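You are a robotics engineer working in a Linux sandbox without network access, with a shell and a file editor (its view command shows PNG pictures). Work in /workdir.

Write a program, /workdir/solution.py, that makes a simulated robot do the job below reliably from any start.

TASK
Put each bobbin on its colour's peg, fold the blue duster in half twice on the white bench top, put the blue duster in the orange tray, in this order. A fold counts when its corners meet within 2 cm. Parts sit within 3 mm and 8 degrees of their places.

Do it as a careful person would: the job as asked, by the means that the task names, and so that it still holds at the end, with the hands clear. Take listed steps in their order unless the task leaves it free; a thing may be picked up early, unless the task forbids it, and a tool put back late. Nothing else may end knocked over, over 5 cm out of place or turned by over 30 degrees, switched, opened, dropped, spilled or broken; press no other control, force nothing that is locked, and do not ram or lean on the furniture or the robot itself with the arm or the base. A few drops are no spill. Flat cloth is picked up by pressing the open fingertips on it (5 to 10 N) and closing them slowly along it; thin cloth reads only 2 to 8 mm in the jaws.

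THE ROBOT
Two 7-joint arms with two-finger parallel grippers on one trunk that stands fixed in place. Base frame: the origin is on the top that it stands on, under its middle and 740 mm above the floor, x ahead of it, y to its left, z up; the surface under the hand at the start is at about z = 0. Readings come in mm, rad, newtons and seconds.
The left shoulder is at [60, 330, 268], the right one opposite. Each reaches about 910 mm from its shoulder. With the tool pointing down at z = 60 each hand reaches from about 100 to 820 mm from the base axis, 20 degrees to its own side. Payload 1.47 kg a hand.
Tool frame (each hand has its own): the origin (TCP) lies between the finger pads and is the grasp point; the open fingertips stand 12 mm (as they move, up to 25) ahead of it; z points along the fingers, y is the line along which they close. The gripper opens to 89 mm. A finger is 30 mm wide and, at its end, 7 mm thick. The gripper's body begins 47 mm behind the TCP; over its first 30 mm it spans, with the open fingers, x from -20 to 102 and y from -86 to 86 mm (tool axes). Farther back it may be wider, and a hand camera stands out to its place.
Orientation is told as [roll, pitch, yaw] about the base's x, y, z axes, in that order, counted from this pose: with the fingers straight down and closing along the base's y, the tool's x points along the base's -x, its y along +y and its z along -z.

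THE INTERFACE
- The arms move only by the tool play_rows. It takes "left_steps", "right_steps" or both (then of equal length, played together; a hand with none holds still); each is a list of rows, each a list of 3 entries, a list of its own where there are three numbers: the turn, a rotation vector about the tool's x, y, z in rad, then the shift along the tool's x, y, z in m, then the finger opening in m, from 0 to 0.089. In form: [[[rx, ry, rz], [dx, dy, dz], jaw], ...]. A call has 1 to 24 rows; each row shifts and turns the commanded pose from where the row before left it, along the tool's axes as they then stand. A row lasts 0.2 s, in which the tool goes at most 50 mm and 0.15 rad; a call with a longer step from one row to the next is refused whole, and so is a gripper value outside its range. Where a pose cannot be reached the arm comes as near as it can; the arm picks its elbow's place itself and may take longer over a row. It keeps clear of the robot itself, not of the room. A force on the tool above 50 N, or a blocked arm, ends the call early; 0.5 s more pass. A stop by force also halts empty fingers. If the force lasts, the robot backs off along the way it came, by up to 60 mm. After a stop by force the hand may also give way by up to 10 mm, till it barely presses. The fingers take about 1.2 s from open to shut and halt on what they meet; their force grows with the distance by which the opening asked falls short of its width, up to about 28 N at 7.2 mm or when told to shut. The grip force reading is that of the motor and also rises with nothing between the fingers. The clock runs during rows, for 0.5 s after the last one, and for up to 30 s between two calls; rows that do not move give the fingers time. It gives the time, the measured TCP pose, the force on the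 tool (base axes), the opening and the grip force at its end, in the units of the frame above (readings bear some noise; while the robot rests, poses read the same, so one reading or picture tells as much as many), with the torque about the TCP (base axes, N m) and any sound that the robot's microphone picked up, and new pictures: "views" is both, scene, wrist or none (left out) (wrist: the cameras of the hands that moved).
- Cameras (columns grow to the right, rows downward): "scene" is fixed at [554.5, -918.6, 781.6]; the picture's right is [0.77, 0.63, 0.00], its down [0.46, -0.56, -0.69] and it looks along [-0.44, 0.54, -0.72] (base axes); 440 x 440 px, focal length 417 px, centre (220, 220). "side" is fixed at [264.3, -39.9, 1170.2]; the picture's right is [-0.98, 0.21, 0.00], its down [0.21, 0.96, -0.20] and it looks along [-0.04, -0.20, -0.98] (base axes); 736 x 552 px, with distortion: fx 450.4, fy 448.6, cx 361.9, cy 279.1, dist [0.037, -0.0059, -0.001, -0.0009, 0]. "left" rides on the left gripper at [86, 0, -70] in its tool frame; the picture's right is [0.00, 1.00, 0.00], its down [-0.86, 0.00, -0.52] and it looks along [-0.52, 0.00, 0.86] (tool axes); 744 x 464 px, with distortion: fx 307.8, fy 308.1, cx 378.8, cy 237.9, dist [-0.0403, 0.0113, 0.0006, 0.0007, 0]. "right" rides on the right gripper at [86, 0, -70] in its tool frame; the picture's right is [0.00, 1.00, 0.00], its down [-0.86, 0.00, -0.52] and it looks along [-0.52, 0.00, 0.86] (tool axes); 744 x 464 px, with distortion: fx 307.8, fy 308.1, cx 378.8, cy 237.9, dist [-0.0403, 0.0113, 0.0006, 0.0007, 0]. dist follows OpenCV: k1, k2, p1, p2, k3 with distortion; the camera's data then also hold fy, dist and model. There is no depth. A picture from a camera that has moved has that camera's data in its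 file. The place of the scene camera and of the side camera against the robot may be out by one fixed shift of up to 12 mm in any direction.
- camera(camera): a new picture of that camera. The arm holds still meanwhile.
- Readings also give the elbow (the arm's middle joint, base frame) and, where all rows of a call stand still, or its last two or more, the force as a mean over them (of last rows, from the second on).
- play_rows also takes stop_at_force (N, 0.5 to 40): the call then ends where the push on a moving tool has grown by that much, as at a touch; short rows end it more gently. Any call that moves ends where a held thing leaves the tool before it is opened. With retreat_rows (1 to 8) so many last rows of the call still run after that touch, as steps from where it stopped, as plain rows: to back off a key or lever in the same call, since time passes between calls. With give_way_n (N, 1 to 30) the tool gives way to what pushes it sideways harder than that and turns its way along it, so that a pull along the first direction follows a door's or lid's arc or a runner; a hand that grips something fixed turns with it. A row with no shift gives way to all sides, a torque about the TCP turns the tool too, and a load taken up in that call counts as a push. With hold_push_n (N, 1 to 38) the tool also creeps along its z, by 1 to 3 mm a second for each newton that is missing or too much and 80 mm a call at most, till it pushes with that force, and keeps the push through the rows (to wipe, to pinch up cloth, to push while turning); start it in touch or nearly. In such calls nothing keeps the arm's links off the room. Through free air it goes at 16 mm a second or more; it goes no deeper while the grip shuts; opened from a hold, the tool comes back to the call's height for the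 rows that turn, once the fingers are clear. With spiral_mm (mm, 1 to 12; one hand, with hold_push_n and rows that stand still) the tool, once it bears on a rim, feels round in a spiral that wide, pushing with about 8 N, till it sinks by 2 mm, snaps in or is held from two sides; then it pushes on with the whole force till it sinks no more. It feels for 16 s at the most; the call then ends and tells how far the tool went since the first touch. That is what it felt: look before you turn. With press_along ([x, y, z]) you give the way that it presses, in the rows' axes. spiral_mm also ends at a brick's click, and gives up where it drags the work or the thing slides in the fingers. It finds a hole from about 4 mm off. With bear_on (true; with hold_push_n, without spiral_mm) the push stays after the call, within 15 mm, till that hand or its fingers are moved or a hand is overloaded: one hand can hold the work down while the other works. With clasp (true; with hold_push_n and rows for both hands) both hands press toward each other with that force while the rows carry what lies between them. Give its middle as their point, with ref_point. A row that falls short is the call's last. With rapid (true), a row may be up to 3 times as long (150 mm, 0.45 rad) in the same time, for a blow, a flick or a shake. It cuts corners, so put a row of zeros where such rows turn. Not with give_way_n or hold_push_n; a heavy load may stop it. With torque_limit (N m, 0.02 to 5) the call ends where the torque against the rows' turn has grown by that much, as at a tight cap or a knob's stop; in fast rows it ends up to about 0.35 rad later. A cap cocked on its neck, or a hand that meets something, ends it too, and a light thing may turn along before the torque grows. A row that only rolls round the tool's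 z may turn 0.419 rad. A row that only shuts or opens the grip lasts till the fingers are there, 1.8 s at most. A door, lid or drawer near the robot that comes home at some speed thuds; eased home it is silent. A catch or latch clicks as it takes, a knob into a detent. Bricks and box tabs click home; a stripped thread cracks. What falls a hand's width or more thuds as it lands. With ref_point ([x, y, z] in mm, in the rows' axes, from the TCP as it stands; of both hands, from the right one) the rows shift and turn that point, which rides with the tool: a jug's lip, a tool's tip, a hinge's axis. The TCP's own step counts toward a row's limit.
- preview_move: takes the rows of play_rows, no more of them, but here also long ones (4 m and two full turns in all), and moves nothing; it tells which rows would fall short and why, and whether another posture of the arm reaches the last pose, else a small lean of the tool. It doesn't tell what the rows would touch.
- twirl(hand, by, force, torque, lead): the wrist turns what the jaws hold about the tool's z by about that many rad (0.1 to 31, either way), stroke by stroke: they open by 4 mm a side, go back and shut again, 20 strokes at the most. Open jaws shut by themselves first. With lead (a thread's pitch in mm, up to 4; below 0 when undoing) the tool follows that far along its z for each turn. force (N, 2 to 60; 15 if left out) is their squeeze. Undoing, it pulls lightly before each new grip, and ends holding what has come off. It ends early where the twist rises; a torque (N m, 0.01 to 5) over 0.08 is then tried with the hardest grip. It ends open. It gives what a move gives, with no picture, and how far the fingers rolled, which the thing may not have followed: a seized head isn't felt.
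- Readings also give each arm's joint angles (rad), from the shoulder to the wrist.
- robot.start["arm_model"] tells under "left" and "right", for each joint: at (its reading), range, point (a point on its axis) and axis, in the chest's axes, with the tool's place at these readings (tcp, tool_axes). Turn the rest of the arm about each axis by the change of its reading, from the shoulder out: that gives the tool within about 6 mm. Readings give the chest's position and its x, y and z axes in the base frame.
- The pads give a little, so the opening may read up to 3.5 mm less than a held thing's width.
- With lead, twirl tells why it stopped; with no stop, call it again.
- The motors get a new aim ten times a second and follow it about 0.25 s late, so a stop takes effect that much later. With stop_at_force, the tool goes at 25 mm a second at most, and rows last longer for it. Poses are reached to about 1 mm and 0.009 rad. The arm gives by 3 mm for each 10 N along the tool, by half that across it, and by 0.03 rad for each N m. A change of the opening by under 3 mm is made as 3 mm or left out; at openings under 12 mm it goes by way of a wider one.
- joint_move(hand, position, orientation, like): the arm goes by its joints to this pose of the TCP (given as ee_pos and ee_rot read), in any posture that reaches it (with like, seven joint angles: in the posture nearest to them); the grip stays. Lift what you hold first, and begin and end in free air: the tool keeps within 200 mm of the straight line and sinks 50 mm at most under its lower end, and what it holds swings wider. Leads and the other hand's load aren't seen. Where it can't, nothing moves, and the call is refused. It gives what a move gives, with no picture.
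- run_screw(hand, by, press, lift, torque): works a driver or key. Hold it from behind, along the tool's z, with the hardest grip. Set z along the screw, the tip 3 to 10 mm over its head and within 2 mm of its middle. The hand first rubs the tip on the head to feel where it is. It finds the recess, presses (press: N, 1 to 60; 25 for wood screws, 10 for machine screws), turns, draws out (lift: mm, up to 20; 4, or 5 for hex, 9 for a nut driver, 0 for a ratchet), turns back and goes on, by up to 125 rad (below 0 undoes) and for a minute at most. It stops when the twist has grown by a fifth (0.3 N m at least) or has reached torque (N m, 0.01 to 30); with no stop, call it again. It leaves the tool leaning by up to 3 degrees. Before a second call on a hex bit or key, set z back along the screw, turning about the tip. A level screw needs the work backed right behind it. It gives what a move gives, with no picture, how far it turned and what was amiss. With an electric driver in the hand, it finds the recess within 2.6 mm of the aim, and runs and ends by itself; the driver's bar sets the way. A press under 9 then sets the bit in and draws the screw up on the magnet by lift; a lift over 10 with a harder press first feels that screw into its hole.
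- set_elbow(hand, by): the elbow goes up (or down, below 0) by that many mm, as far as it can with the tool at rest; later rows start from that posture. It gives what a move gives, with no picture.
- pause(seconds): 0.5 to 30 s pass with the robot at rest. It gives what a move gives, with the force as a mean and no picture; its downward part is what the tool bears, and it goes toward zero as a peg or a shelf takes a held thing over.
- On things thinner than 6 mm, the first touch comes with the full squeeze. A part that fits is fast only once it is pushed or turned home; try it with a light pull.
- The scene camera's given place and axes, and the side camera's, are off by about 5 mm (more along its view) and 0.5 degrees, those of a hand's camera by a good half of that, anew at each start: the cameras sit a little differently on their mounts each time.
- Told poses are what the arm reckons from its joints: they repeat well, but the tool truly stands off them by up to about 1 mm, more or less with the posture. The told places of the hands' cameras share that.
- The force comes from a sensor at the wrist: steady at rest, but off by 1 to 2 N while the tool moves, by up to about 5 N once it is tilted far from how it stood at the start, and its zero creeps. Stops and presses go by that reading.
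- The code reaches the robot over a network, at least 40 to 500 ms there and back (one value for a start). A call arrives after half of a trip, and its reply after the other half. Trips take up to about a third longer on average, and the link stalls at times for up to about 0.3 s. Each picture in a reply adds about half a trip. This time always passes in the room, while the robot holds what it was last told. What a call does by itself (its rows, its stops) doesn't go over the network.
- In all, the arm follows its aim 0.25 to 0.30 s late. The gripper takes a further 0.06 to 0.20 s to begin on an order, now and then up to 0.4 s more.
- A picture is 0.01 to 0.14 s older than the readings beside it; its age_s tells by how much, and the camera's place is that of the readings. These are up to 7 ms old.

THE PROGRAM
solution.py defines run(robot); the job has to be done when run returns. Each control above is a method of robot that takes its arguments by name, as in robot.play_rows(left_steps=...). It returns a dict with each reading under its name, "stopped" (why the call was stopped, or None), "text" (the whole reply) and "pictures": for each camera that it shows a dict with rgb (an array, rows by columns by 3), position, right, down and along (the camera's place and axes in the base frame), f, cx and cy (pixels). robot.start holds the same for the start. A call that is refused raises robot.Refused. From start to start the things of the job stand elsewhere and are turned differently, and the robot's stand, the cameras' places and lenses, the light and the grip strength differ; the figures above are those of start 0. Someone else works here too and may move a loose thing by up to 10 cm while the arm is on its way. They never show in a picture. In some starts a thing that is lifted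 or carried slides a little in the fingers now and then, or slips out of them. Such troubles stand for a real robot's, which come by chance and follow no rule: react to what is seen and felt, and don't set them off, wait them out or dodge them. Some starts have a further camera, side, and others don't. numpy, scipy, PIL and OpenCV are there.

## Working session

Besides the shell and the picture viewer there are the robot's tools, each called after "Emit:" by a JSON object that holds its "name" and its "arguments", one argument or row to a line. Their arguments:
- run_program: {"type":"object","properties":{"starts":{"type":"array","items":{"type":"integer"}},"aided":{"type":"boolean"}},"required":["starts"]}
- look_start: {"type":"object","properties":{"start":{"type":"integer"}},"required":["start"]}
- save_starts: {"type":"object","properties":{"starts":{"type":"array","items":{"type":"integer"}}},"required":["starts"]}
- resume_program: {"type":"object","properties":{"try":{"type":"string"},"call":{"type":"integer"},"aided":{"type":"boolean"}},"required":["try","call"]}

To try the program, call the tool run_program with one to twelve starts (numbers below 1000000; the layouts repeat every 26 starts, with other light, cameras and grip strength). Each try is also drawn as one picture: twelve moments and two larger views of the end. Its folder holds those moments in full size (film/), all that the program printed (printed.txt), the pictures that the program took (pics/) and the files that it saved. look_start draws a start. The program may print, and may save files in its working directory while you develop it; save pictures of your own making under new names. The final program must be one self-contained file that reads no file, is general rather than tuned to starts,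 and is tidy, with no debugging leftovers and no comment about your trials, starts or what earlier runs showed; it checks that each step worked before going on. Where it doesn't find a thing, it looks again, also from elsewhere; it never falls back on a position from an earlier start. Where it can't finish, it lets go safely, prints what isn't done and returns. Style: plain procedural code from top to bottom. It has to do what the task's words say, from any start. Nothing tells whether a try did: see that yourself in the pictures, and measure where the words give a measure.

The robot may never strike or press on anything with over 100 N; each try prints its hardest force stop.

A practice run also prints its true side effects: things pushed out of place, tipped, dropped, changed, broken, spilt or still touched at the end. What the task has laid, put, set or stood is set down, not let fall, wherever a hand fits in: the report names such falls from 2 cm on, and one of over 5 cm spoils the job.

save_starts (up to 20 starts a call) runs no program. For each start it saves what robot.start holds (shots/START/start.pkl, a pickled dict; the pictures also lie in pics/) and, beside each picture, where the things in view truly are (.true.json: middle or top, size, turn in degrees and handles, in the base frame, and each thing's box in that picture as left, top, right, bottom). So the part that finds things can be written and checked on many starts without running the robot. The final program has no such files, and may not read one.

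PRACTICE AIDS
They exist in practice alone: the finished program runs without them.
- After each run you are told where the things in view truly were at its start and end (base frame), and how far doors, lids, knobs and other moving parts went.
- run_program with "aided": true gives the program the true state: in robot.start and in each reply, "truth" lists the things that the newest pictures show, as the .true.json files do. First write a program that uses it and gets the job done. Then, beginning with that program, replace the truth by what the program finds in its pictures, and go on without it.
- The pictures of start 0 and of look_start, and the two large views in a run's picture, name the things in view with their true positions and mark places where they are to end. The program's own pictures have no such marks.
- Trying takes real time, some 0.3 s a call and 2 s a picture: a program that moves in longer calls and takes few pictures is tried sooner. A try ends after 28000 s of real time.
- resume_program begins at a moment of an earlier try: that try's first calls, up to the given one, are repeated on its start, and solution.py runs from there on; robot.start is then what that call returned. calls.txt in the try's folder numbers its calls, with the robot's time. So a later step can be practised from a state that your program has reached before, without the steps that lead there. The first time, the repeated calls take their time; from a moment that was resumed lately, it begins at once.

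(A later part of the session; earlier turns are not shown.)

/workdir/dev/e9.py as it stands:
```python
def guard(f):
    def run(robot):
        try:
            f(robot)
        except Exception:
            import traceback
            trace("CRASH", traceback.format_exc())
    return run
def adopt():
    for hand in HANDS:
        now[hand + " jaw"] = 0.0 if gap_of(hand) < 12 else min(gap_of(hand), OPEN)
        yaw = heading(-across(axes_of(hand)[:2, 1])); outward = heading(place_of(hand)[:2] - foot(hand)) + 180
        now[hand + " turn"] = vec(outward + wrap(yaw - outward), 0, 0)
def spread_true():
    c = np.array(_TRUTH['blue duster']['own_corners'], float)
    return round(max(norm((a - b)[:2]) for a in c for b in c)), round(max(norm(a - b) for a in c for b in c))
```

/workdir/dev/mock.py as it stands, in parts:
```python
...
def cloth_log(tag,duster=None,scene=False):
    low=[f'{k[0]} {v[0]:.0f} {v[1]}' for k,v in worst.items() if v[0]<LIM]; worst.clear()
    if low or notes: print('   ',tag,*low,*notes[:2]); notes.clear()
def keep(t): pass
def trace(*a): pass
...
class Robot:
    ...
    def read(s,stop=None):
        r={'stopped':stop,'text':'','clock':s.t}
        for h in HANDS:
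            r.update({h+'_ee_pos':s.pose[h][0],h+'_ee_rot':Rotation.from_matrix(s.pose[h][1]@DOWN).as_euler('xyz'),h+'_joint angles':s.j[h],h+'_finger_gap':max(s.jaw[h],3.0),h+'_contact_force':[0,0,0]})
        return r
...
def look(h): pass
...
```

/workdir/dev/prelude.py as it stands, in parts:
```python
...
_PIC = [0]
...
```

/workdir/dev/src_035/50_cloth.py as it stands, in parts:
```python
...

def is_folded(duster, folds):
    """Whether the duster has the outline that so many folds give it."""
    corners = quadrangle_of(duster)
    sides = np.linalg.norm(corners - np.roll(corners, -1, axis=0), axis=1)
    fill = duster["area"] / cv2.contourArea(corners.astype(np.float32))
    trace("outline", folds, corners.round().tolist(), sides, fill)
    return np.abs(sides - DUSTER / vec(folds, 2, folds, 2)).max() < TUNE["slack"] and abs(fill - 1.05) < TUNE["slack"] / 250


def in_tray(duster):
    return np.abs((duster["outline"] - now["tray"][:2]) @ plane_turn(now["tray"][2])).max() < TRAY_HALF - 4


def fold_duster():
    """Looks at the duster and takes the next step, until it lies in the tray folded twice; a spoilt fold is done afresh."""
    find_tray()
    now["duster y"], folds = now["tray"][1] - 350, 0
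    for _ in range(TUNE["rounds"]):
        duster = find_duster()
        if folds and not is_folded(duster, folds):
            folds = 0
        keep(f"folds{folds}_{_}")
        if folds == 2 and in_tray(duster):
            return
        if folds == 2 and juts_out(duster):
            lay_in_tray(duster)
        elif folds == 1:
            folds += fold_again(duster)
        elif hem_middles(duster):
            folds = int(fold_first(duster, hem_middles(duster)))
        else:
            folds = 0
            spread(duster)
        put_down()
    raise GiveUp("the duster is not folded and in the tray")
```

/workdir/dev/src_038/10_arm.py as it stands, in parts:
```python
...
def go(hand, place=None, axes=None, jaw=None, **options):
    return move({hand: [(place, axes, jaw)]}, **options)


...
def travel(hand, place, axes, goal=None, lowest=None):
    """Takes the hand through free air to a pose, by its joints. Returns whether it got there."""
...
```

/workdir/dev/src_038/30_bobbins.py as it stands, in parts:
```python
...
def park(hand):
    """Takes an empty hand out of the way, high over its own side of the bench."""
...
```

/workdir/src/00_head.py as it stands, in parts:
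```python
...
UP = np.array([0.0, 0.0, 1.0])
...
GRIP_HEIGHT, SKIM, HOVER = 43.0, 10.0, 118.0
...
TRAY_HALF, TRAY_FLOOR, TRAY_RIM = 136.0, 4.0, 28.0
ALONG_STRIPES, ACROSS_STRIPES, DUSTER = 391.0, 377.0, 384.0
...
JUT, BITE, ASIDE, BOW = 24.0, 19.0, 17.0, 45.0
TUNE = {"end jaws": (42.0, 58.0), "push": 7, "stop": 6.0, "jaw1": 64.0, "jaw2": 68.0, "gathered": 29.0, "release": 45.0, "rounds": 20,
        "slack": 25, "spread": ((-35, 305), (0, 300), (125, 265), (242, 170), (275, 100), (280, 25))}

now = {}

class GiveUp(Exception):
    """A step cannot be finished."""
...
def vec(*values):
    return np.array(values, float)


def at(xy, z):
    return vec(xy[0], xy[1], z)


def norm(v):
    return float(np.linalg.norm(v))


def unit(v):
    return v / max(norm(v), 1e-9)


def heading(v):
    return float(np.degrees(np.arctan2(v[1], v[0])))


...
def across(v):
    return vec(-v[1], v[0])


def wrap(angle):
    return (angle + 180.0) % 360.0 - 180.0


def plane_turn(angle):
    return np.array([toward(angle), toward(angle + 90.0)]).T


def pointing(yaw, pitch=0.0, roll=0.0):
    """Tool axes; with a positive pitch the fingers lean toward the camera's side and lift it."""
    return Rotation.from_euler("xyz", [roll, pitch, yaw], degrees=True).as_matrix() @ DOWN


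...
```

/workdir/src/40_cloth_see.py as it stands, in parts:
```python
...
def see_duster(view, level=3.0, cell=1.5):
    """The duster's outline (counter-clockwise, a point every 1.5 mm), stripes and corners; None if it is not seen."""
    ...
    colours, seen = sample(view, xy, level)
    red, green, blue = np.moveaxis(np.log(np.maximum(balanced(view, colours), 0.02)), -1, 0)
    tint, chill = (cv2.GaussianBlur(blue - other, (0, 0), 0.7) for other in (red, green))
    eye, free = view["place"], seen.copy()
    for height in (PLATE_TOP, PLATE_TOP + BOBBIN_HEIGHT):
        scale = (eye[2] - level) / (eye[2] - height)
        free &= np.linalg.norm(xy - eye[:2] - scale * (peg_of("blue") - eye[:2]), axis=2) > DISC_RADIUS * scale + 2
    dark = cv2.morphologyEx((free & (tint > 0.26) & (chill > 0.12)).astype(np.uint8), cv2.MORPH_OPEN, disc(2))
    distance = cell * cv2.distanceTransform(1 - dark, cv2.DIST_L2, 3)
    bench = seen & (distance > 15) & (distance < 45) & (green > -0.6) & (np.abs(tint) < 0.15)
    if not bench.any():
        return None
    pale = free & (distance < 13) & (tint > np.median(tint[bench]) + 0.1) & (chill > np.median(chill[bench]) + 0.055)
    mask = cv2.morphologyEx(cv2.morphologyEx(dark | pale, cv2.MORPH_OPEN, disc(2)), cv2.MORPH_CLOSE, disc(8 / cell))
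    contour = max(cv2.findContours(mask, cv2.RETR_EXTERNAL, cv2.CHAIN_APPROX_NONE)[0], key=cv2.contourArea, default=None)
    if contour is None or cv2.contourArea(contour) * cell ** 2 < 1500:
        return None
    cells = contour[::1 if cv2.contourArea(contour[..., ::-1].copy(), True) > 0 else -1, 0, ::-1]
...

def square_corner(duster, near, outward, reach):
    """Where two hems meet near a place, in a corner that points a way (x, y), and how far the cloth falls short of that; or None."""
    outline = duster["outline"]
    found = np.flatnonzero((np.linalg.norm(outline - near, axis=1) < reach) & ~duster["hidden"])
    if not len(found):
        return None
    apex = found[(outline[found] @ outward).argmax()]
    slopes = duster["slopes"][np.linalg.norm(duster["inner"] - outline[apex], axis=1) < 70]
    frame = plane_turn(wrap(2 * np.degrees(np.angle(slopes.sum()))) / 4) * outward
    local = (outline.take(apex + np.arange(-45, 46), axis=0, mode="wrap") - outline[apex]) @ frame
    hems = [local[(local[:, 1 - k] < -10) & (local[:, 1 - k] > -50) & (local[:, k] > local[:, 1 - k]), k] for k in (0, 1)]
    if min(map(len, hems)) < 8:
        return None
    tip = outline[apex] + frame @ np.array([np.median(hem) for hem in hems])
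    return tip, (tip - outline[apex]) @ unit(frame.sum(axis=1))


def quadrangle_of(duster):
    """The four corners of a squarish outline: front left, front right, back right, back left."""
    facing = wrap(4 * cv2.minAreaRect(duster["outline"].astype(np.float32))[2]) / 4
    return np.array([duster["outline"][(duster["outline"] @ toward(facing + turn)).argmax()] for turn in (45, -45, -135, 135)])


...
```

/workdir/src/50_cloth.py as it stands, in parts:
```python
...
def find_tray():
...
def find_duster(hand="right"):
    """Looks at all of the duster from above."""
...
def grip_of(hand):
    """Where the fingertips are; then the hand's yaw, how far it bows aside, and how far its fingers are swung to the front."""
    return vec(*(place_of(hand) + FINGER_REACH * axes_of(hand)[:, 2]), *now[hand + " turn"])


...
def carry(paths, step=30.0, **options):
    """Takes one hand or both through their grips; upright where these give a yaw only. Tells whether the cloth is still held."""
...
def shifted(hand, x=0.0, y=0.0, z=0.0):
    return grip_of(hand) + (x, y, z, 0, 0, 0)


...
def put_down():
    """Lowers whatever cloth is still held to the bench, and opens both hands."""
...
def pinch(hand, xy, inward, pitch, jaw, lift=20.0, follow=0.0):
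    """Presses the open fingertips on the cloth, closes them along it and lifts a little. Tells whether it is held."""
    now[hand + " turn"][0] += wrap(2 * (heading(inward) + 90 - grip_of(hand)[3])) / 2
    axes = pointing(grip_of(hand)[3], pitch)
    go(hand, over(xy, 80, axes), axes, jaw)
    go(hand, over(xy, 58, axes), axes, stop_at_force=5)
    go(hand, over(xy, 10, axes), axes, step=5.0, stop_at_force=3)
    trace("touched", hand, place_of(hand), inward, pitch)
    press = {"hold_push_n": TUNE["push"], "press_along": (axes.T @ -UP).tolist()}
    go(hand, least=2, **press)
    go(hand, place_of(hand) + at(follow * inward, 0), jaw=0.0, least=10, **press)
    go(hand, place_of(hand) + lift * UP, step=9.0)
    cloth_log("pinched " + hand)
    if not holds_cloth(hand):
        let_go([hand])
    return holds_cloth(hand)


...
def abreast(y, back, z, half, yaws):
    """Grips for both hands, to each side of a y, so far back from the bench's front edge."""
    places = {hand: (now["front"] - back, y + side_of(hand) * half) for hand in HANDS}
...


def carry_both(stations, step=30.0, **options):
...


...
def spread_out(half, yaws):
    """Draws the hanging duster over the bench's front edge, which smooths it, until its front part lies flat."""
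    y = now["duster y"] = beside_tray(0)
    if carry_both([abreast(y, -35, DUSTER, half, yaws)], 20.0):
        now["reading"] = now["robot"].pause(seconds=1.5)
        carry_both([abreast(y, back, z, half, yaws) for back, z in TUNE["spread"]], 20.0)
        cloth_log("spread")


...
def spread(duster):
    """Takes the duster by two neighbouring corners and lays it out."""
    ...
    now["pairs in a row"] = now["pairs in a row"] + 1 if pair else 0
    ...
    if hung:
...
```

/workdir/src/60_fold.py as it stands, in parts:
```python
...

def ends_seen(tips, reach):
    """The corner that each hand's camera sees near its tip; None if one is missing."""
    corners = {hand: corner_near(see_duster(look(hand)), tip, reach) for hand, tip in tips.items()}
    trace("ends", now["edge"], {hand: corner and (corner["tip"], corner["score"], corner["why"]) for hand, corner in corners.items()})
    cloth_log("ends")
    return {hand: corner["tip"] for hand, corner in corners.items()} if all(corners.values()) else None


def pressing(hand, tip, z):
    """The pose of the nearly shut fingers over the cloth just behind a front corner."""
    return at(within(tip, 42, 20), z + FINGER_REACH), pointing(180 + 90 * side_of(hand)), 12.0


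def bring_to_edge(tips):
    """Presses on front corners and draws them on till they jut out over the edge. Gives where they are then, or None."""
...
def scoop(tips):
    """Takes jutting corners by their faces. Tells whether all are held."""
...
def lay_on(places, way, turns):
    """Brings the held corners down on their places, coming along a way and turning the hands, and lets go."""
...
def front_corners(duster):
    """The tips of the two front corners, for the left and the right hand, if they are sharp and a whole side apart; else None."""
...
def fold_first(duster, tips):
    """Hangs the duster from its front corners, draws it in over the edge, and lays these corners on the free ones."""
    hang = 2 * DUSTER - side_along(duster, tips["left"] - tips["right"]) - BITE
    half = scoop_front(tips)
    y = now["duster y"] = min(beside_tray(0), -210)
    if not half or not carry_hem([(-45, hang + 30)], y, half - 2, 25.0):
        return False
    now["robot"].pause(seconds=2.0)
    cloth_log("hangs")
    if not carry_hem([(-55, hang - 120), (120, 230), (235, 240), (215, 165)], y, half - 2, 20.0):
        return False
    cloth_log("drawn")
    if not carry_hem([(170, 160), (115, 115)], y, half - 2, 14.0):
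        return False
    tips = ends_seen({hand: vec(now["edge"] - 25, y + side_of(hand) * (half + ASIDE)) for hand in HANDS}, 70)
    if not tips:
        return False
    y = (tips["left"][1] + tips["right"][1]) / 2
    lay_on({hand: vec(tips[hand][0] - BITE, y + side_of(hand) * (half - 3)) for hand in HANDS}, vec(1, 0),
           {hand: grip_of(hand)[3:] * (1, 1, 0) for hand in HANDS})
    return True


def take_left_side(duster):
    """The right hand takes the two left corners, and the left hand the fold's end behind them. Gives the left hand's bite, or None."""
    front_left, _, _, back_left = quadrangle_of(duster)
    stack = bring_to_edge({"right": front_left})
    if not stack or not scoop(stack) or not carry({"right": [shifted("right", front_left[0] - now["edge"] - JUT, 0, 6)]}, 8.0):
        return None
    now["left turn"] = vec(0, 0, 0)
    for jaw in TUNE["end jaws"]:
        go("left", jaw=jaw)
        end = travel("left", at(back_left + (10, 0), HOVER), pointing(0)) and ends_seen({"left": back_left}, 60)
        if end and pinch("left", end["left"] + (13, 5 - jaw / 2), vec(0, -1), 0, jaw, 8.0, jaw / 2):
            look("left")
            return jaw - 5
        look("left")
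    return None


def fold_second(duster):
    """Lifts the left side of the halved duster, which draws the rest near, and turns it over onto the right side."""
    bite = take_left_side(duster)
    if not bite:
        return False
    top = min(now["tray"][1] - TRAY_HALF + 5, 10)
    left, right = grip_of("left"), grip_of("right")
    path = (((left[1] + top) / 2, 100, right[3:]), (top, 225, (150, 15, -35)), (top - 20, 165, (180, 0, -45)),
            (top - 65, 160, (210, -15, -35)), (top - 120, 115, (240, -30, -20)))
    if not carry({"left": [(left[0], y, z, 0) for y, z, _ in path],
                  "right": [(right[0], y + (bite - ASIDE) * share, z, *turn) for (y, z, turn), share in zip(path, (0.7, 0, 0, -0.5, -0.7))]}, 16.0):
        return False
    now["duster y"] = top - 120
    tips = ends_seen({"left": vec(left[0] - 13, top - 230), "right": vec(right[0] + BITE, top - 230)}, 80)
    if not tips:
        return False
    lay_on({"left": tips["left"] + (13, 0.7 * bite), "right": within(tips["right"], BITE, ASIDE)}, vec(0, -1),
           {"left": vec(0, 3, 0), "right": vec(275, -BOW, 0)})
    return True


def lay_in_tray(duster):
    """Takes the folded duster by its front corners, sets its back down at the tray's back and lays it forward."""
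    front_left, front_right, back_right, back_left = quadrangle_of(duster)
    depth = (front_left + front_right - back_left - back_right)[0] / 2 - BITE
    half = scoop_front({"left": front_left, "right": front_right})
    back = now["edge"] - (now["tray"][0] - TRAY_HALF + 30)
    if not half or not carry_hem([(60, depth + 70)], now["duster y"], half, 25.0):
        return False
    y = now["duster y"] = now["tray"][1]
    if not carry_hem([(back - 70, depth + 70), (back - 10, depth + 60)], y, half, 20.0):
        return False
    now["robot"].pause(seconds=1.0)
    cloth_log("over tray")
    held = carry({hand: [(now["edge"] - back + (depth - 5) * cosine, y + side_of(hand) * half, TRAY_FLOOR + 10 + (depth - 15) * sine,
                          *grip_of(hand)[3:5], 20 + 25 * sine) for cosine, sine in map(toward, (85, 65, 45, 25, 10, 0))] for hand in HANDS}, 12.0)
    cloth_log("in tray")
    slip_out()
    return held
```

```bash
cd /workdir && cp -r src dev/src_039 && python3 - <<'EOF'
import re
p='src/40_cloth_see.py'; s=open(p).read()
old=s[s.index('def square_corner'):s.index('def quadrangle_of')]
new='''def square_corner(duster, near, outward, reach):
    """The tip of a corner near a place that points a way (x, y), and how far it falls short of where its hems cross; or None."""
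    outline = duster["outline"]
    found = np.flatnonzero((np.linalg.norm(outline - near, axis=1) < reach) & ~duster["hidden"])
    if not len(found):
        return None
    apex = found[(outline[found] @ outward).argmax()]
    slopes = duster["slopes"][np.linalg.norm(duster["inner"] - outline[apex], axis=1) < 70]
    frame = plane_turn(wrap(2 * np.degrees(np.angle(slopes.sum()))) / 4) * outward
    local = (outline.take(apex + np.arange(-45, 46), axis=0, mode="wrap") - outline[apex]) @ frame
    hems = [local[(local[:, 1 - k] < -10) & (local[:, 1 - k] > -50) & (local[:, k] > local[:, 1 - k]), k] for k in (0, 1)]
    if min(map(len, hems)) < 8:
        return None
    crossing, diagonal = outline[apex] + frame @ np.array([np.median(hem) for hem in hems]), unit(frame.sum(axis=1))
    short = (crossing - outline[apex]) @ diagonal
    return crossing - short / 2 * diagonal, short


'''
s=s.replace(old,new)
s=s.replace('''    distance = cell * cv2.distanceTransform(1 - dark, cv2.DIST_L2, 3)
''','''    distance = np.minimum(cv2.distanceTransform(1 - dark, cv2.DIST_L2, 3), 1000) * cell
''')
open(p,'w').write(s)

p='src/60_fold.py'; s=open(p).read()
old=s[s.index('def ends_seen'):s.index('def pressing')]
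new='''def ends_seen(tips, reach):
    """The corner that each hand's camera sees near its tip; None if one is missing."""
    corners = {}
    for hand, tip in tips.items():
        duster = see_duster(look(hand))
        corners[hand] = duster and square_corner(duster, tip, np.sign(tip - (now["edge"] - 130, now["duster y"])), reach)
    trace("ends", now["edge"], corners)
    cloth_log("ends")
    return {hand: corner[0] for hand, corner in corners.items()} if all(corners.values()) else None


'''
s=s.replace(old,new)
s=s.replace("(120, 230), (235, 240), (215, 165)]","(120, 230), (235, hang - 122), (215, 165)]")
old=s[s.index('def take_left_side'):s.index('def lay_in_tray')]
new='''def take_left_side(duster):
    """The right hand takes the two left corners, and the left hand the fold's end behind them. Gives the left hand's bite, or None."""
    front_left, front_right, _, back_left = quadrangle_of(duster)
    tips = bring_to_edge({"left": front_left, "right": front_right})
    if not tips:
        return None
    park("left")
    go("right", jaw=12.0)
    stack = travel("right", *pressing("right", tips["left"], 90)[:2]) and ends_seen({"right": tips["left"]}, 40)
    if not stack or not scoop({"right": vec(now["edge"] + JUT, stack["right"][1])}) or not carry({"right": [shifted("right", z=6)]}, 8.0):
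        return None
    now["left turn"], end = vec(0, 0, 0), {"left": back_left + tips["left"] - front_left}
    for jaw in END_JAWS:
        go("left", jaw=jaw)
        end = end and travel("left", at(end["left"] + (10, 0), HOVER), pointing(0)) and ends_seen(end, 60)
        if end and pinch("left", end["left"] + (13, 5 - jaw / 2), vec(0, -1), 0, jaw, 8.0, jaw / 2):
            return jaw - 5
    return None


def fold_second(duster):
    """Lifts the left side of the halved duster, which draws the rest near, and turns it over onto the right side."""
    bite = take_left_side(duster)
    if not bite:
        return False
    top = min(now["tray"][1] - TRAY_HALF + 5, 10)
    left, right = grip_of("left"), grip_of("right")
    span, x = right[0] - left[0], now["edge"] - 45
    path = (((left[1] + top) / 2, 100, right[3:]), (top, 225, (150, 15, -35)), (top - 20, 165, (180, 0, -45)),
            (top - 65, 160, (210, -15, -35)), (top - 120, 115, (240, -30, -20)))
    if not carry({"left": [(x - span, y, z, 0) for y, z, _ in path],
                  "right": [(x, y + (bite - ASIDE) * share, z, *turn) for (y, z, turn), share in zip(path, (0.7, 0, 0, -0.5, -0.7))]}, 16.0):
        return False
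    now["duster y"] = top - 120
    tips = ends_seen({"left": vec(x - span, top - 230), "right": vec(x + BITE, top - 230)}, 80)
    if not tips:
        return False
    ahead = unit(tips["right"] - tips["left"])
    place = tips["right"] - BITE * ahead + ASIDE * across(ahead)
    lay_on({"left": place - (span - 3) * ahead + (0.7 * bite - ASIDE) * across(ahead), "right": place}, -across(ahead),
           {"left": vec(heading(ahead), 3, 0), "right": vec(275, -BOW, 0)})
    return True


'''
s=s.replace(old,new)
s+='''

def is_folded(duster, folds):
    """Whether the duster has the outline that so many folds give it."""
    corners = quadrangle_of(duster)
    sides = np.linalg.norm(corners - np.roll(corners, -1, axis=0), axis=1)
    fill = duster["area"] / cv2.contourArea(corners.astype(np.float32))
    trace("outline", folds, corners.round().tolist(), sides, fill)
    return np.abs(sides - DUSTER / vec(folds, 2, folds, 2)).max() < 32 and abs(fill - 1.05) < 0.12


def in_tray(duster):
    return np.abs((duster["outline"] - now["tray"][:2]) @ plane_turn(now["tray"][2])).max() < TRAY_HALF - 4


def fold_duster():
    """Looks at the duster and takes the next step, until it lies in the tray folded twice; a spoilt fold is done afresh."""
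    find_tray()
    now["duster y"], folds = now["tray"][1] - 350, 0
    for _ in range(ROUNDS):
        duster = find_duster()
        if folds and not is_folded(duster, folds):
            folds = 0
        keep(f"folds{folds}_{_}")
        if folds == 2:
            find_tray()
            if in_tray(duster):
                return
            lay_in_tray(duster)
        elif folds == 1:
            folds += fold_second(duster)
        elif duster["area"] > 0.55 * DUSTER ** 2 and front_corners(duster):
            folds = int(fold_first(duster, front_corners(duster)))
        else:
            spread(duster)
        put_down()
    raise GiveUp("the duster is not folded and in the tray")
'''
open(p,'w').write(s)
p='src/00_head.py'; s=open(p).read()
old=s[s.index('TUNE = '):s.index('now = {}')]
s=s.replace(old,'''END_JAWS = (42.0, 58.0)
ROUNDS = 30

''')
open(p,'w').write(s)
p='src/50_cloth.py'; s=open(p).read()
s=s.replace('TUNE["push"]','7').replace('''        carry_both([abreast(y, back, z, half, yaws) for back, z in TUNE["spread"]], 20.0)''','''        path = ((-35, 305), (0, 300), (125, 265), (242, 170), (275, 100), (280, 25))
        carry_both([abreast(y, back, z, half, yaws) for back, z in path], 20.0)''')
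open(p,'w').write(s)
EOF
grep -n TUNE src/*.py; python3 build.py && time python3 dev/mock.py 0 1 5 6 4 15 24
```

```text
1859 lines
layout 0 450.0 125.0 y -261.5
  fold1 True 52 [295. -45.   0.] [80. 45.  0.]
    ends l 9 [257, -26, 200] r 3 [432, -19, 180]
  fold2 True 61 [0. 3. 0.] [275. -45.   0.]
    over tray l 6 [174, 193, 252] r 8 [164, 47, 256]
    in tray l 9 [175, 193, 241] r 9 [165, 47, 246]
  tray True 47 [280. -45.  20.] [80. 45. 20.]
layout 1 450.0 125.0 y -261.5
  fold1 True 52 [295. -45.   0.] [80. 45.  0.]
    ends l 9 [257, -26, 200] r 3 [432, -19, 180]
  fold2 True 61 [0. 3. 0.] [275. -45.   0.]
    over tray l 6 [174, 193, 252] r 8 [164, 47, 256]
    in tray l 9 [175, 193, 241] r 9 [165, 47, 246]
  tray True 47 [280. -45.  20.] [80. 45. 20.]
layout 5 500.0 175.0 y -211.5
  fold1 True 54 [305. -45.   0.] [80. 45.  0.]
    left l -14 [310, -194, 80] r -3 [507, -199, 64]
  fold2 True 60 [0. 3. 0.] [275. -45.   0.]
  tray True 48 [295. -45.  20.] [80. 45. 20.]
layout 6 500.0 175.0 y -211.5
  fold1 True 54 [305. -45.   0.] [80. 45.  0.]
    left l -14 [310, -194, 80] r -3 [507, -199, 64]
  fold2 True 60 [0. 3. 0.] [275. -45.   0.]
  tray True 48 [295. -45.  20.] [80. 45. 20.]
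layout 4 500.0 275.0 y -111.5
  fold1 True 52 [280. -45.   0.] [80. 45.  0.]
    left l -14 [310, -194, 80] r -3 [507, -199, 64]
  fold2 True 60 [0. 3. 0.] [275. -45.   0.]
  tray True 50 [295. -45.  20.] [80. 45. 20.]
layout 15 500.0 375.0 y -11.5
  fold1 True 51 [280. -45.   0.] [80. 45.  0.]
    left l -14 [310, -194, 80] r -3 [507, -199, 64]
  fold2 True 60 [0. 3. 0.] [275. -45.   0.]
  tray True 51 [295. -45.  20.] [80. 45. 20.]
layout 24 500.0 475.0 y 135.5
  fold1 True 54 [280. -45.   0.] [65. 45.  0.]
    left l -14 [310, -194, 80] r -3 [507, -199, 64]
  fold2 True 60 [0. 3. 0.] [275. -45.   0.]
    over tray r 12 [212, 390, 255]
    in tray l 11 [214, 560, 245]
  tray True 52 [295. -45.  20.] [80. 45. 20.]
real	0m6.927s
user	0m7.061s
sys	0m0.036s
```

```bash
cd /workdir && cat > dev/e10.py <<'EOF'
BUDGET = 2400
class TimeUp(Exception): pass
_keep = keep
def keep(tag):
    _keep(tag)
    if _time.time() - _T0 > BUDGET and tag.startswith("folds0"): raise TimeUp()
_is_folded = is_folded
def is_folded(duster, folds):
    ok = _is_folded(duster, folds)
    if _TRUTH: trace("VERDICT", folds, ok, "pic", _PIC[0], "tray" if in_tray(duster) else "bench", spread_true())
    return ok
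_run = run
@guard
def run(robot):
    try:
        _run(robot)
        if _TRUTH: trace("END", spread_true())
    except TimeUp:
        trace("TIME UP")
EOF
python3 build.py dev/e9.py dev/e10.py
```

```text
1896 lines
```

Emit:
{"name": "run_program", "arguments": {
  "starts": [104,106,108,109,111,113,117,119,121,124,126,128],
  "aided": true
}}

```text
start 104: the program ran to its end; ended at 886 s after 556 calls; force stops 0; side effects: none; picture: runs/040_start104/film.png
truly, at the start (base frame, mm): bobbin holder middle [61.0, -539.0, 24.0], turned 91.0 degrees; red wire bobbin middle [276.0, -560.0, 23.0], turned 75.0 degrees; white wire bobbin middle [372.0, -533.0, 23.0], turned -3.0 degrees; green wire bobbin middle [382.0, -600.0, 23.0], turned 54.0 degrees; blue wire bobbin middle [393.0, -397.0, 23.0], turned 12.0 degrees; black wire bobbin middle [303.0, -465.0, 23.0], turned -161.0 degrees; yellow wire bobbin middle [319.0, -702.0, 23.0], turned 135.0 degrees; blue duster middle [256.0, -198.0, 19.0], its own corners [[223.0, -225.0, 1.0], [145.0, -143.0, 1.0], [313.0, -187.0, 1.0], [335.0, -334.0, 1.0]], 29% lying open; white bench top top [110.0, -260.0, 0.0], turned 90.0 degrees; cloth tray top [260.0, 125.0, 4.0], turned 90.0 degrees; orange tray middle [260.0, 125.0, 14.0], turned 90.0 degrees
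truly, at the end (base frame, mm): bobbin holder middle [61.0, -539.0, 24.0], turned 91.0 degrees; red wire bobbin middle [96.0, -607.0, 33.0], turned 40.0 degrees; white wire bobbin middle [95.0, -539.0, 33.0], turned -49.0 degrees; green wire bobbin middle [94.0, -470.0, 33.0], turned 32.0 degrees; blue wire bobbin middle [28.0, -608.0, 33.0], turned -73.0 degrees; black wire bobbin middle [27.0, -540.0, 33.0], turned 129.0 degrees; yellow wire bobbin middle [25.0, -472.0, 33.0], turned 87.0 degrees; blue duster middle [182.0, -255.0, 9.0], its own corners [[169.0, -95.0, 13.0], [165.0, -84.0, 2.0], [159.0, -431.0, 2.0], [251.0, -335.0, 1.0]], 36% lying open; white bench top top [110.0, -260.0, 0.0], turned 90.0 degrees; cloth tray top [260.0, 125.0, 4.0], turned 90.0 degrees

start 106: the program ran to its end; ended at 958 s after 536 calls; force stops 0; side effects: none; picture: runs/040_start106/film.png
truly, at the start (base frame, mm): bobbin holder middle [42.0, -574.0, 24.0], turned 119.0 degrees; red wire bobbin middle [240.0, -597.0, 23.0], turned -92.0 degrees; white wire bobbin middle [372.0, -545.0, 23.0], turned 60.0 degrees; green wire bobbin middle [269.0, -446.0, 23.0], turned -163.0 degrees; blue wire bobbin middle [381.0, -632.0, 23.0], turned 16.0 degrees; black wire bobbin middle [321.0, -782.0, 23.0], turned 26.0 degrees; yellow wire bobbin middle [404.0, -472.0, 23.0], turned -164.0 degrees; blue duster middle [264.0, -238.0, 22.0], its own corners [[248.0, -260.0, 1.0], [156.0, -190.0, 1.0], [355.0, -242.0, 6.0], [337.0, -380.0, 1.0]], 21% lying open; white bench top top [110.0, -260.0, 0.0], turned 90.0 degrees; cloth tray top [260.0, 125.0, 4.0], turned 90.0 degrees; orange tray middle [260.0, 125.0, 14.0], turned 90.0 degrees
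truly, at the end (base frame, mm): bobbin holder middle [42.0, -574.0, 24.0], turned 119.0 degrees; red wire bobbin middle [105.0, -617.0, 33.0], turned -116.0 degrees; white wire bobbin middle [72.0, -557.0, 33.0], turned 38.0 degrees; green wire bobbin middle [38.0, -498.0, 33.0], turned 129.0 degrees; blue wire bobbin middle [46.0, -649.0, 33.0], turned -33.0 degrees; black wire bobbin middle [12.0, -591.0, 33.0], turned -15.0 degrees; yellow wire bobbin middle [-21.0, -531.0, 33.0], turned 107.0 degrees; blue duster middle [235.0, -258.0, 4.0], its own corners [[420.0, -438.0, 16.0], [190.0, -420.0, 11.0], [169.0, -96.0, 17.0], [361.0, -68.0, 1.0]], 70% lying open; white bench top top [110.0, -260.0, 0.0], turned 90.0 degrees; cloth tray top [260.0, 125.0, 4.0], turned 90.0 degrees

start 108: the program ran to its end; ended at 755 s after 455 calls; force stops 0; side effects: none; picture: runs/040_start108/film.png
truly, at the start (base frame, mm): bobbin holder middle [160.0, -516.0, 24.0], turned -129.0 degrees; red wire bobbin middle [328.0, -571.0, 23.0], turned -82.0 degrees; white wire bobbin middle [347.0, -631.0, 23.0], turned -179.0 degrees; green wire bobbin middle [414.0, -568.0, 23.0], turned 57.0 degrees; blue wire bobbin middle [273.0, -268.0, 23.0], turned 21.0 degrees; black wire bobbin middle [392.0, -347.0, 23.0], turned 103.0 degrees; yellow wire bobbin middle [460.0, -298.0, 23.0], turned -175.0 degrees; blue duster middle [353.0, -66.0, 20.0], its own corners [[337.0, -98.0, 1.0], [237.0, -42.0, 1.0], [439.0, -56.0, 1.0], [414.0, -201.0, 5.0]], 24% lying open; white bench top top [160.0, -110.0, 0.0], turned 90.0 degrees; cloth tray top [310.0, 275.0, 4.0], turned 90.0 degrees
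truly, at the end (base frame, mm): bobbin holder middle [160.0, -516.0, 24.0], turned -129.0 degrees; red wire bobbin middle [177.0, -441.0, 33.0], turned -96.0 degrees; white wire bobbin middle [347.0, -631.0, 23.0], turned -179.0 degrees; green wire bobbin middle [91.0, -547.0, 33.0], turned 9.0 degrees; blue wire bobbin middle [230.0, -484.0, 33.0], turned -37.0 degrees; black wire bobbin middle [392.0, -347.0, 23.0], turned 103.0 degrees; yellow wire bobbin middle [144.0, -590.0, 33.0], turned 108.0 degrees; blue duster middle [353.0, -66.0, 20.0], its own corners [[337.0, -98.0, 1.0], [237.0, -42.0, 1.0], [439.0, -56.0, 1.0], [414.0, -201.0, 5.0]], 24% lying open; white bench top top [160.0, -110.0, 0.0], turned 90.0 degrees; cloth tray top [310.0, 275.0, 4.0], turned 90.0 degrees; orange tray middle [310.0, 275.0, 14.0], turned 90.0 degrees
Stopped, as these bobbins are not on their pegs: white, black. Not done: the white bobbin on its peg, the black bobbin on its peg, the duster folded twice and in the tray

start 109: the program ran to its end; ended at 928 s after 518 calls; force stops 0; side effects: none; picture: runs/040_start109/film.png
truly, at the start (base frame, mm): bobbin holder middle [126.0, -522.0, 24.0], turned -145.0 degrees; red wire bobbin middle [301.0, -405.0, 23.0], turned -169.0 degrees; white wire bobbin middle [376.0, -380.0, 23.0], turned 94.0 degrees; green wire bobbin middle [445.0, -443.0, 23.0], turned 78.0 degrees; blue wire bobbin middle [459.0, -559.0, 23.0], turned -165.0 degrees; black wire bobbin middle [307.0, -549.0, 23.0], turned -34.0 degrees; yellow wire bobbin middle [311.0, -623.0, 23.0], turned 65.0 degrees; blue duster middle [319.0, -166.0, 20.0], its own corners [[309.0, -204.0, 1.0], [209.0, -157.0, 3.0], [372.0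, -148.0, 1.0], [393.0, -298.0, 1.0]], 27% lying open; white bench top top [160.0, -210.0, 0.0], turned 90.0 degrees; cloth tray top [310.0, 175.0, 4.0], turned 90.0 degrees; orange tray middle [310.0, 175.0, 14.0], turned 90.0 degrees
truly, at the end (base frame, mm): bobbin holder middle [126.0, -522.0, 24.0], turned -145.0 degrees; red wire bobbin middle [163.0, -455.0, 33.0], turned 157.0 degrees; white wire bobbin middle [107.0, -494.0, 33.0], turned 29.0 degrees; green wire bobbin middle [51.0, -534.0, 33.0], turned 2.0 degrees; blue wire bobbin middle [202.0, -511.0, 33.0], turned 173.0 degrees; black wire bobbin middle [146.0, -550.0, 33.0], turned -61.0 degrees; yellow wire bobbin middle [90.0, -589.0, 33.0], turned 30.0 degrees; blue duster middle [266.0, -224.0, 12.0], its own corners [[277.0, -396.0, 28.0], [258.0, -398.0, 19.0], [313.0, -82.0, 4.0], [406.0, -85.0, 1.0]], 39% lying open; white bench top top [160.0, -210.0, 0.0], turned 90.0 degrees; cloth tray top [310.0, 175.0, 4.0], turned 90.0 degrees

start 111: the program ran to its end; ended at 879 s after 483 calls; force stops 0; side effects: none; picture: runs/040_start111/film.png
truly, at the start (base frame, mm): bobbin holder middle [89.0, -621.0, 24.0], turned -140.0 degrees; red wire bobbin middle [269.0, -486.0, 23.0], turned 5.0 degrees; white wire bobbin middle [331.0, -596.0, 23.0], turned -25.0 degrees; green wire bobbin middle [393.0, -530.0, 23.0], turned 11.0 degrees; blue wire bobbin middle [320.0, -742.0, 23.0], turned -18.0 degrees; black wire bobbin middle [412.0, -442.0, 23.0], turned 98.0 degrees; yellow wire bobbin middle [397.0, -740.0, 23.0], turned -12.0 degrees; blue duster middle [237.0, -260.0, 22.0], its own corners [[225.0, -280.0, 1.0], [135.0, -226.0, 2.0], [280.0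, -255.0, 16.0], [265.0, -369.0, 9.0]], 19% lying open; white bench top top [110.0, -260.0, 0.0], turned 90.0 degrees; cloth tray top [260.0, 125.0, 4.0], turned 90.0 degrees; orange tray middle [260.0, 125.0, 14.0], turned 90.0 degrees
truly, at the end (base frame, mm): bobbin holder middle [89.0, -621.0, 24.0], turned -140.0 degrees; red wire bobbin middle [119.0, -551.0, 33.0], turned -33.0 degrees; white wire bobbin middle [67.0, -594.0, 33.0], turned -69.0 degrees; green wire bobbin middle [15.0, -639.0, 33.0], turned -57.0 degrees; blue wire bobbin middle [162.0, -603.0, 33.0], turned -45.0 degrees; black wire bobbin middle [111.0, -647.0, 33.0], turned 35.0 degrees; yellow wire bobbin middle [59.0, -691.0, 33.0], turned -52.0 degrees; blue duster middle [272.0, -287.0, 3.0], its own corners [[420.0, -507.0, 1.0], [458.0, -138.0, 15.0], [207.0, -87.0, 17.0], [206.0, -420.0, 16.0]], 78% lying open; white bench top top [110.0, -260.0, 0.0], turned 90.0 degrees; cloth tray top [260.0, 125.0, 4.0], turned 90.0 degrees

start 113: the program ran to its end; ended at 756 s after 435 calls; force stops 0; side effects: none; picture: runs/040_start113/film.png
truly, at the start (base frame, mm): bobbin holder middle [64.0, -642.0, 24.0], turned 82.0 degrees; red wire bobbin middle [318.0, -804.0, 23.0], turned 108.0 degrees; white wire bobbin middle [279.0, -614.0, 23.0], turned 81.0 degrees; green wire bobbin middle [196.0, -484.0, 23.0], turned -12.0 degrees; blue wire bobbin middle [445.0, -698.0, 23.0], turned -126.0 degrees; black wire bobbin middle [209.0, -621.0, 23.0], turned 84.0 degrees; yellow wire bobbin middle [353.0, -479.0, 23.0], turned 96.0 degrees; blue duster middle [237.0, -256.0, 19.0], its own corners [[209.0, -275.0, 1.0], [154.0, -181.0, 1.0],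 [303.0, -281.0, 1.0], [219.0, -400.0, 1.0]], 25% lying open; white bench top top [110.0, -260.0, 0.0], turned 90.0 degrees; cloth tray top [260.0, 125.0, 4.0], turned 90.0 degrees; orange tray middle [260.0, 125.0, 14.0], turned 90.0 degrees
truly, at the end (base frame, mm): bobbin holder middle [65.0, -637.0, 24.0], turned 81.0 degrees; red wire bobbin middle [88.0, -710.0, 33.0], turned 83.0 degrees; white wire bobbin middle [98.0, -643.0, 33.0], turned 51.0 degrees; green wire bobbin middle [109.0, -576.0, 33.0], turned -42.0 degrees; blue wire bobbin middle [21.0, -699.0, 33.0], turned -176.0 degrees; black wire bobbin middle [32.0, -632.0, 33.0], turned 25.0 degrees; yellow wire bobbin middle [42.0, -565.0, 33.0], turned 29.0 degrees; blue duster middle [223.0, -323.0, 8.0], its own corners [[250.0, -70.0, 5.0], [347.0, -300.0, 1.0], [226.0, -584.0, 16.0], [333.0, -356.0, 12.0]], 33% lying open; white bench top top [110.0, -260.0, 0.0], turned 90.0 degrees; cloth tray top [260.0, 125.0, 4.0], turned 90.0 degrees

start 117: the program ran to its end; ended at 943 s after 568 calls; force stops 0; side effects: none; picture: runs/040_start117/film.png
truly, at the start (base frame, mm): bobbin holder middle [93.0, -564.0, 24.0], turned 70.0 degrees; red wire bobbin middle [482.0, -591.0, 23.0], turned -25.0 degrees; white wire bobbin middle [253.0, -508.0, 23.0], turned 116.0 degrees; green wire bobbin middle [369.0, -569.0, 23.0], turned 22.0 degrees; blue wire bobbin middle [482.0, -434.0, 23.0], turned 170.0 degrees; black wire bobbin middle [262.0, -649.0, 23.0], turned -6.0 degrees; yellow wire bobbin middle [226.0, -396.0, 23.0], turned 150.0 degrees; blue duster middle [277.0, -180.0, 22.0], its own corners [[239.0, -203.0, 1.0], [188.0, -95.0, 4.0], [334.0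, -181.0, 1.0], [278.0, -333.0, 1.0]], 23% lying open; white bench top top [160.0, -210.0, 0.0], turned 90.0 degrees; cloth tray top [310.0, 175.0, 4.0], turned 90.0 degrees; orange tray middle [310.0, 175.0, 14.0], turned 90.0 degrees
truly, at the end (base frame, mm): bobbin holder middle [93.0, -564.0, 24.0], turned 70.0 degrees; red wire bobbin middle [102.0, -639.0, 33.0], turned -73.0 degrees; white wire bobbin middle [125.0, -576.0, 33.0], turned 83.0 degrees; green wire bobbin middle [149.0, -511.0, 33.0], turned 30.0 degrees; blue wire bobbin middle [38.0, -617.0, 33.0], turned 89.0 degrees; black wire bobbin middle [62.0, -553.0, 33.0], turned -37.0 degrees; yellow wire bobbin middle [85.0, -489.0, 33.0], turned 90.0 degrees; blue duster middle [336.0, -213.0, 4.0], its own corners [[400.0, -407.0, 16.0], [321.0, -404.0, 11.0], [320.0, -13.0, 6.0], [421.0, -32.0, 11.0]], 39% lying open; white bench top top [160.0, -210.0, 0.0], turned 90.0 degrees; cloth tray top [394.0, 174.0, 4.0], turned 91.0 degrees

start 119: the program ran to its end; ended at 856 s after 522 calls; force stops 0; side effects: none; picture: runs/040_start119/film.png
truly, at the start (base frame, mm): bobbin holder middle [37.0, -172.0, 24.0], turned 177.0 degrees; red wire bobbin middle [450.0, -150.0, 23.0], turned 56.0 degrees; white wire bobbin middle [349.0, -174.0, 23.0], turned -65.0 degrees; green wire bobbin middle [463.0, -498.0, 23.0], turned -85.0 degrees; blue wire bobbin middle [262.0, -433.0, 23.0], turned -79.0 degrees; black wire bobbin middle [283.0, -312.0, 23.0], turned -74.0 degrees; yellow wire bobbin middle [371.0, -435.0, 23.0], turned 89.0 degrees; blue duster middle [350.0, 18.0, 22.0], its own corners [[341.0, -5.0, 1.0], [232.0, 32.0, 8.0], [376.0, 26.0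, 20.0], [421.0, -102.0, 1.0]], 21% lying open; white bench top top [160.0, -10.0, 0.0], turned 90.0 degrees; cloth tray top [310.0, 375.0, 4.0], turned 90.0 degrees
truly, at the end (base frame, mm): bobbin holder middle [37.0, -172.0, 24.0], turned 177.0 degrees; red wire bobbin middle [106.0, -141.0, 33.0], turned 108.0 degrees; white wire bobbin middle [38.0, -137.0, 33.0], turned -43.0 degrees; green wire bobbin middle [-30.0, -134.0, 33.0], turned 82.0 degrees; blue wire bobbin middle [103.0, -208.0, 33.0], turned 34.0 degrees; black wire bobbin middle [35.0, -205.0, 33.0], turned 22.0 degrees; yellow wire bobbin middle [-33.0, -202.0, 33.0], turned -127.0 degrees; blue duster middle [292.0, -28.0, 4.0], its own corners [[450.0, -226.0, 20.0], [452.0, 152.0, 1.0], [237.0, 146.0, 31.0], [239.0, -163.0, 29.0]], 70% lying open; white bench top top [160.0, -10.0, 0.0], turned 90.0 degrees; cloth tray top [310.0, 375.0, 4.0], turned 90.0 degrees; orange tray middle [310.0, 375.0, 14.0], turned 90.0 degrees

start 121: the program ran to its end; ended at 699 s after 382 calls; force stops 0; side effects: none; picture: runs/040_start121/film.png
truly, at the start (base frame, mm): bobbin holder middle [167.0, -542.0, 24.0], turned 75.0 degrees; red wire bobbin middle [317.0, -590.0, 23.0], turned 86.0 degrees; white wire bobbin middle [398.0, -742.0, 23.0], turned 107.0 degrees; green wire bobbin middle [357.0, -512.0, 23.0], turned 164.0 degrees; blue wire bobbin middle [434.0, -622.0, 23.0], turned -110.0 degrees; black wire bobbin middle [437.0, -508.0, 23.0], turned -92.0 degrees; yellow wire bobbin middle [447.0, -398.0, 23.0], turned 25.0 degrees; blue duster middle [325.0, -198.0, 20.0], its own corners [[295.0, -214.0, 1.0], [251.0, -109.0, 1.0], [366.0, -202.0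, 1.0], [287.0, -307.0, 5.0]], 25% lying open; white bench top top [160.0, -210.0, 0.0], turned 90.0 degrees; cloth tray top [310.0, 175.0, 4.0], turned 90.0 degrees; orange tray middle [310.0, 175.0, 14.0], turned 90.0 degrees
truly, at the end (base frame, mm): bobbin holder middle [167.0, -542.0, 24.0], turned 75.0 degrees; red wire bobbin middle [182.0, -618.0, 33.0], turned 64.0 degrees; white wire bobbin middle [200.0, -552.0, 33.0], turned 106.0 degrees; green wire bobbin middle [218.0, -486.0, 33.0], turned 151.0 degrees; blue wire bobbin middle [116.0, -600.0, 33.0], turned -154.0 degrees; black wire bobbin middle [135.0, -534.0, 33.0], turned -130.0 degrees; yellow wire bobbin middle [153.0, -468.0, 33.0], turned -22.0 degrees; blue duster middle [221.0, -219.0, 20.0], its own corners [[216.0, -251.0, 3.0], [290.0, -77.0, 14.0], [224.0, -87.0, 14.0], [254.0, -334.0, 16.0]], 19% lying open; white bench top top [160.0, -210.0, 0.0], turned 90.0 degrees; cloth tray top [310.0, 175.0, 4.0], turned 90.0 degrees

start 124: the program ran to its end; ended at 1423 s after 719 calls; force stops 0; side effects: none; picture: runs/040_start124/film.png
truly, at the start (base frame, mm): bobbin holder middle [53.0, -534.0, 24.0], turned 19.0 degrees; red wire bobbin middle [399.0, -339.0, 23.0], turned 170.0 degrees; white wire bobbin middle [321.0, -576.0, 23.0], turned -77.0 degrees; green wire bobbin middle [395.0, -538.0, 23.0], turned -20.0 degrees; blue wire bobbin middle [373.0, -459.0, 23.0], turned 87.0 degrees; black wire bobbin middle [228.0, -489.0, 23.0], turned -27.0 degrees; yellow wire bobbin middle [279.0, -701.0, 23.0], turned -55.0 degrees; blue duster middle [287.0, -224.0, 21.0], its own corners [[247.0, -254.0, 4.0], [201.0, -145.0, 2.0], [365.0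, -256.0, 1.0], [353.0, -367.0, 1.0]], 26% lying open; white bench top top [110.0, -260.0, 0.0], turned 90.0 degrees; cloth tray top [260.0, 125.0, 4.0], turned 90.0 degrees; orange tray middle [260.0, 125.0, 14.0], turned 90.0 degrees
truly, at the end (base frame, mm): bobbin holder middle [64.0, -593.0, 24.0], turned 17.0 degrees; red wire bobbin middle [10.0, -646.0, 33.0], turned 72.0 degrees; white wire bobbin middle [75.0, -626.0, 33.0], turned -138.0 degrees; green wire bobbin middle [140.0, -605.0, 33.0], turned -65.0 degrees; blue wire bobbin middle [-10.0, -580.0, 33.0], turned 5.0 degrees; black wire bobbin middle [55.0, -561.0, 33.0], turned -77.0 degrees; yellow wire bobbin middle [119.0, -541.0, 33.0], turned -72.0 degrees; blue duster middle [231.0, -253.0, 9.0], its own corners [[434.0, -406.0, 8.0], [223.0, -402.0, 2.0], [206.0, -83.0, 11.0], [272.0, -75.0, 11.0]], 53% lying open; white bench top top [110.0, -260.0, 0.0], turned 90.0 degrees; cloth tray top [260.0, 125.0, 4.0], turned 90.0 degrees

start 126: the program ran to its end; ended at 717 s after 484 calls; force stops 0; side effects: none; picture: runs/040_start126/film.png
truly, at the start (base frame, mm): bobbin holder middle [85.0, -573.0, 24.0], turned -124.0 degrees; red wire bobbin middle [314.0, -521.0, 23.0], turned 109.0 degrees; white wire bobbin middle [448.0, -532.0, 23.0], turned 90.0 degrees; green wire bobbin middle [170.0, -367.0, 23.0], turned -73.0 degrees; blue wire bobbin middle [449.0, -711.0, 23.0], turned -104.0 degrees; black wire bobbin middle [392.0, -593.0, 23.0], turned 82.0 degrees; yellow wire bobbin middle [460.0, -636.0, 23.0], turned -7.0 degrees; blue duster middle [344.0, -152.0, 21.0], its own corners [[330.0, -182.0, 1.0], [218.0, -113.0, 1.0], [418.0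, -135.0, 1.0], [458.0, -275.0, 9.0]], 24% lying open; white bench top top [160.0, -210.0, 0.0], turned 90.0 degrees; cloth tray top [310.0, 175.0, 4.0], turned 90.0 degrees; orange tray middle [310.0, 175.0, 14.0], turned 90.0 degrees
truly, at the end (base frame, mm): bobbin holder middle [85.0, -573.0, 24.0], turned -124.0 degrees; red wire bobbin middle [94.0, -498.0, 33.0], turned 68.0 degrees; white wire bobbin middle [57.0, -555.0, 33.0], turned 28.0 degrees; green wire bobbin middle [19.0, -611.0, 33.0], turned -28.0 degrees; blue wire bobbin middle [151.0, -535.0, 33.0], turned -123.0 degrees; black wire bobbin middle [113.0, -592.0, 33.0], turned 12.0 degrees; yellow wire bobbin middle [75.0, -649.0, 33.0], turned -42.0 degrees; blue duster middle [315.0, 165.0, 12.0], its own corners [[371.0, 85.0, 5.0], [401.0, 93.0, 22.0], [409.0, 104.0, 8.0], [388.0, 89.0, 5.0]], 23% lying open; white bench top top [160.0, -210.0, 0.0], turned 90.0 degrees; cloth tray top [310.0, 175.0, 4.0], turned 90.0 degrees; orange tray middle [310.0, 175.0, 14.0], turned 90.0 degrees
Done: the bobbins are on their pegs, and the duster lies in the tray, folded twice.

start 128: the program ran to its end; ended at 794 s after 489 calls; force stops 0; side effects: none; picture: runs/040_start128/film.png
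truly, at the start (base frame, mm): bobbin holder middle [188.0, -115.0, 24.0], turned -6.0 degrees; red wire bobbin middle [442.0, -328.0, 23.0], turned -144.0 degrees; white wire bobbin middle [371.0, -118.0, 23.0], turned -110.0 degrees; green wire bobbin middle [221.0, -339.0, 23.0], turned -69.0 degrees; blue wire bobbin middle [316.0, -249.0, 23.0], turned 134.0 degrees; black wire bobbin middle [409.0, -201.0, 23.0], turned -172.0 degrees; yellow wire bobbin middle [318.0, -343.0, 23.0], turned -85.0 degrees; blue duster middle [355.0, 122.0, 21.0], its own corners [[334.0, 92.0, 1.0], [254.0, 175.0, 1.0], [418.0, 119.0, 1.0], [441.0, -18.0, 9.0]], 24% lying open; white bench top top [160.0, 90.0, 0.0], turned 90.0 degrees; cloth tray top [310.0, 475.0, 4.0], turned 90.0 degrees
truly, at the end (base frame, mm): bobbin holder middle [188.0, -115.0, 24.0], turned -6.0 degrees; red wire bobbin middle [117.0, -142.0, 33.0], turned -72.0 degrees; white wire bobbin middle [184.0, -149.0, 33.0], turned -91.0 degrees; green wire bobbin middle [251.0, -157.0, 33.0], turned 6.0 degrees; blue wire bobbin middle [124.0, -74.0, 33.0], turned -168.0 degrees; black wire bobbin middle [192.0, -81.0, 33.0], turned -129.0 degrees; yellow wire bobbin middle [260.0, -89.0, 33.0], turned -31.0 degrees; blue duster middle [265.0, 111.0, 11.0], its own corners [[244.0, 349.0, 25.0], [380.0, 178.0, 1.0], [296.0, -129.0, 44.0], [291.0, 24.0, 2.0]], 43% lying open; white bench top top [160.0, 90.0, 0.0], turned 90.0 degrees; cloth tray top [319.0, 489.0, 4.0], turned 90.0 degrees; orange tray middle [319.0, 489.0, 14.0], turned 90.0 degrees
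```

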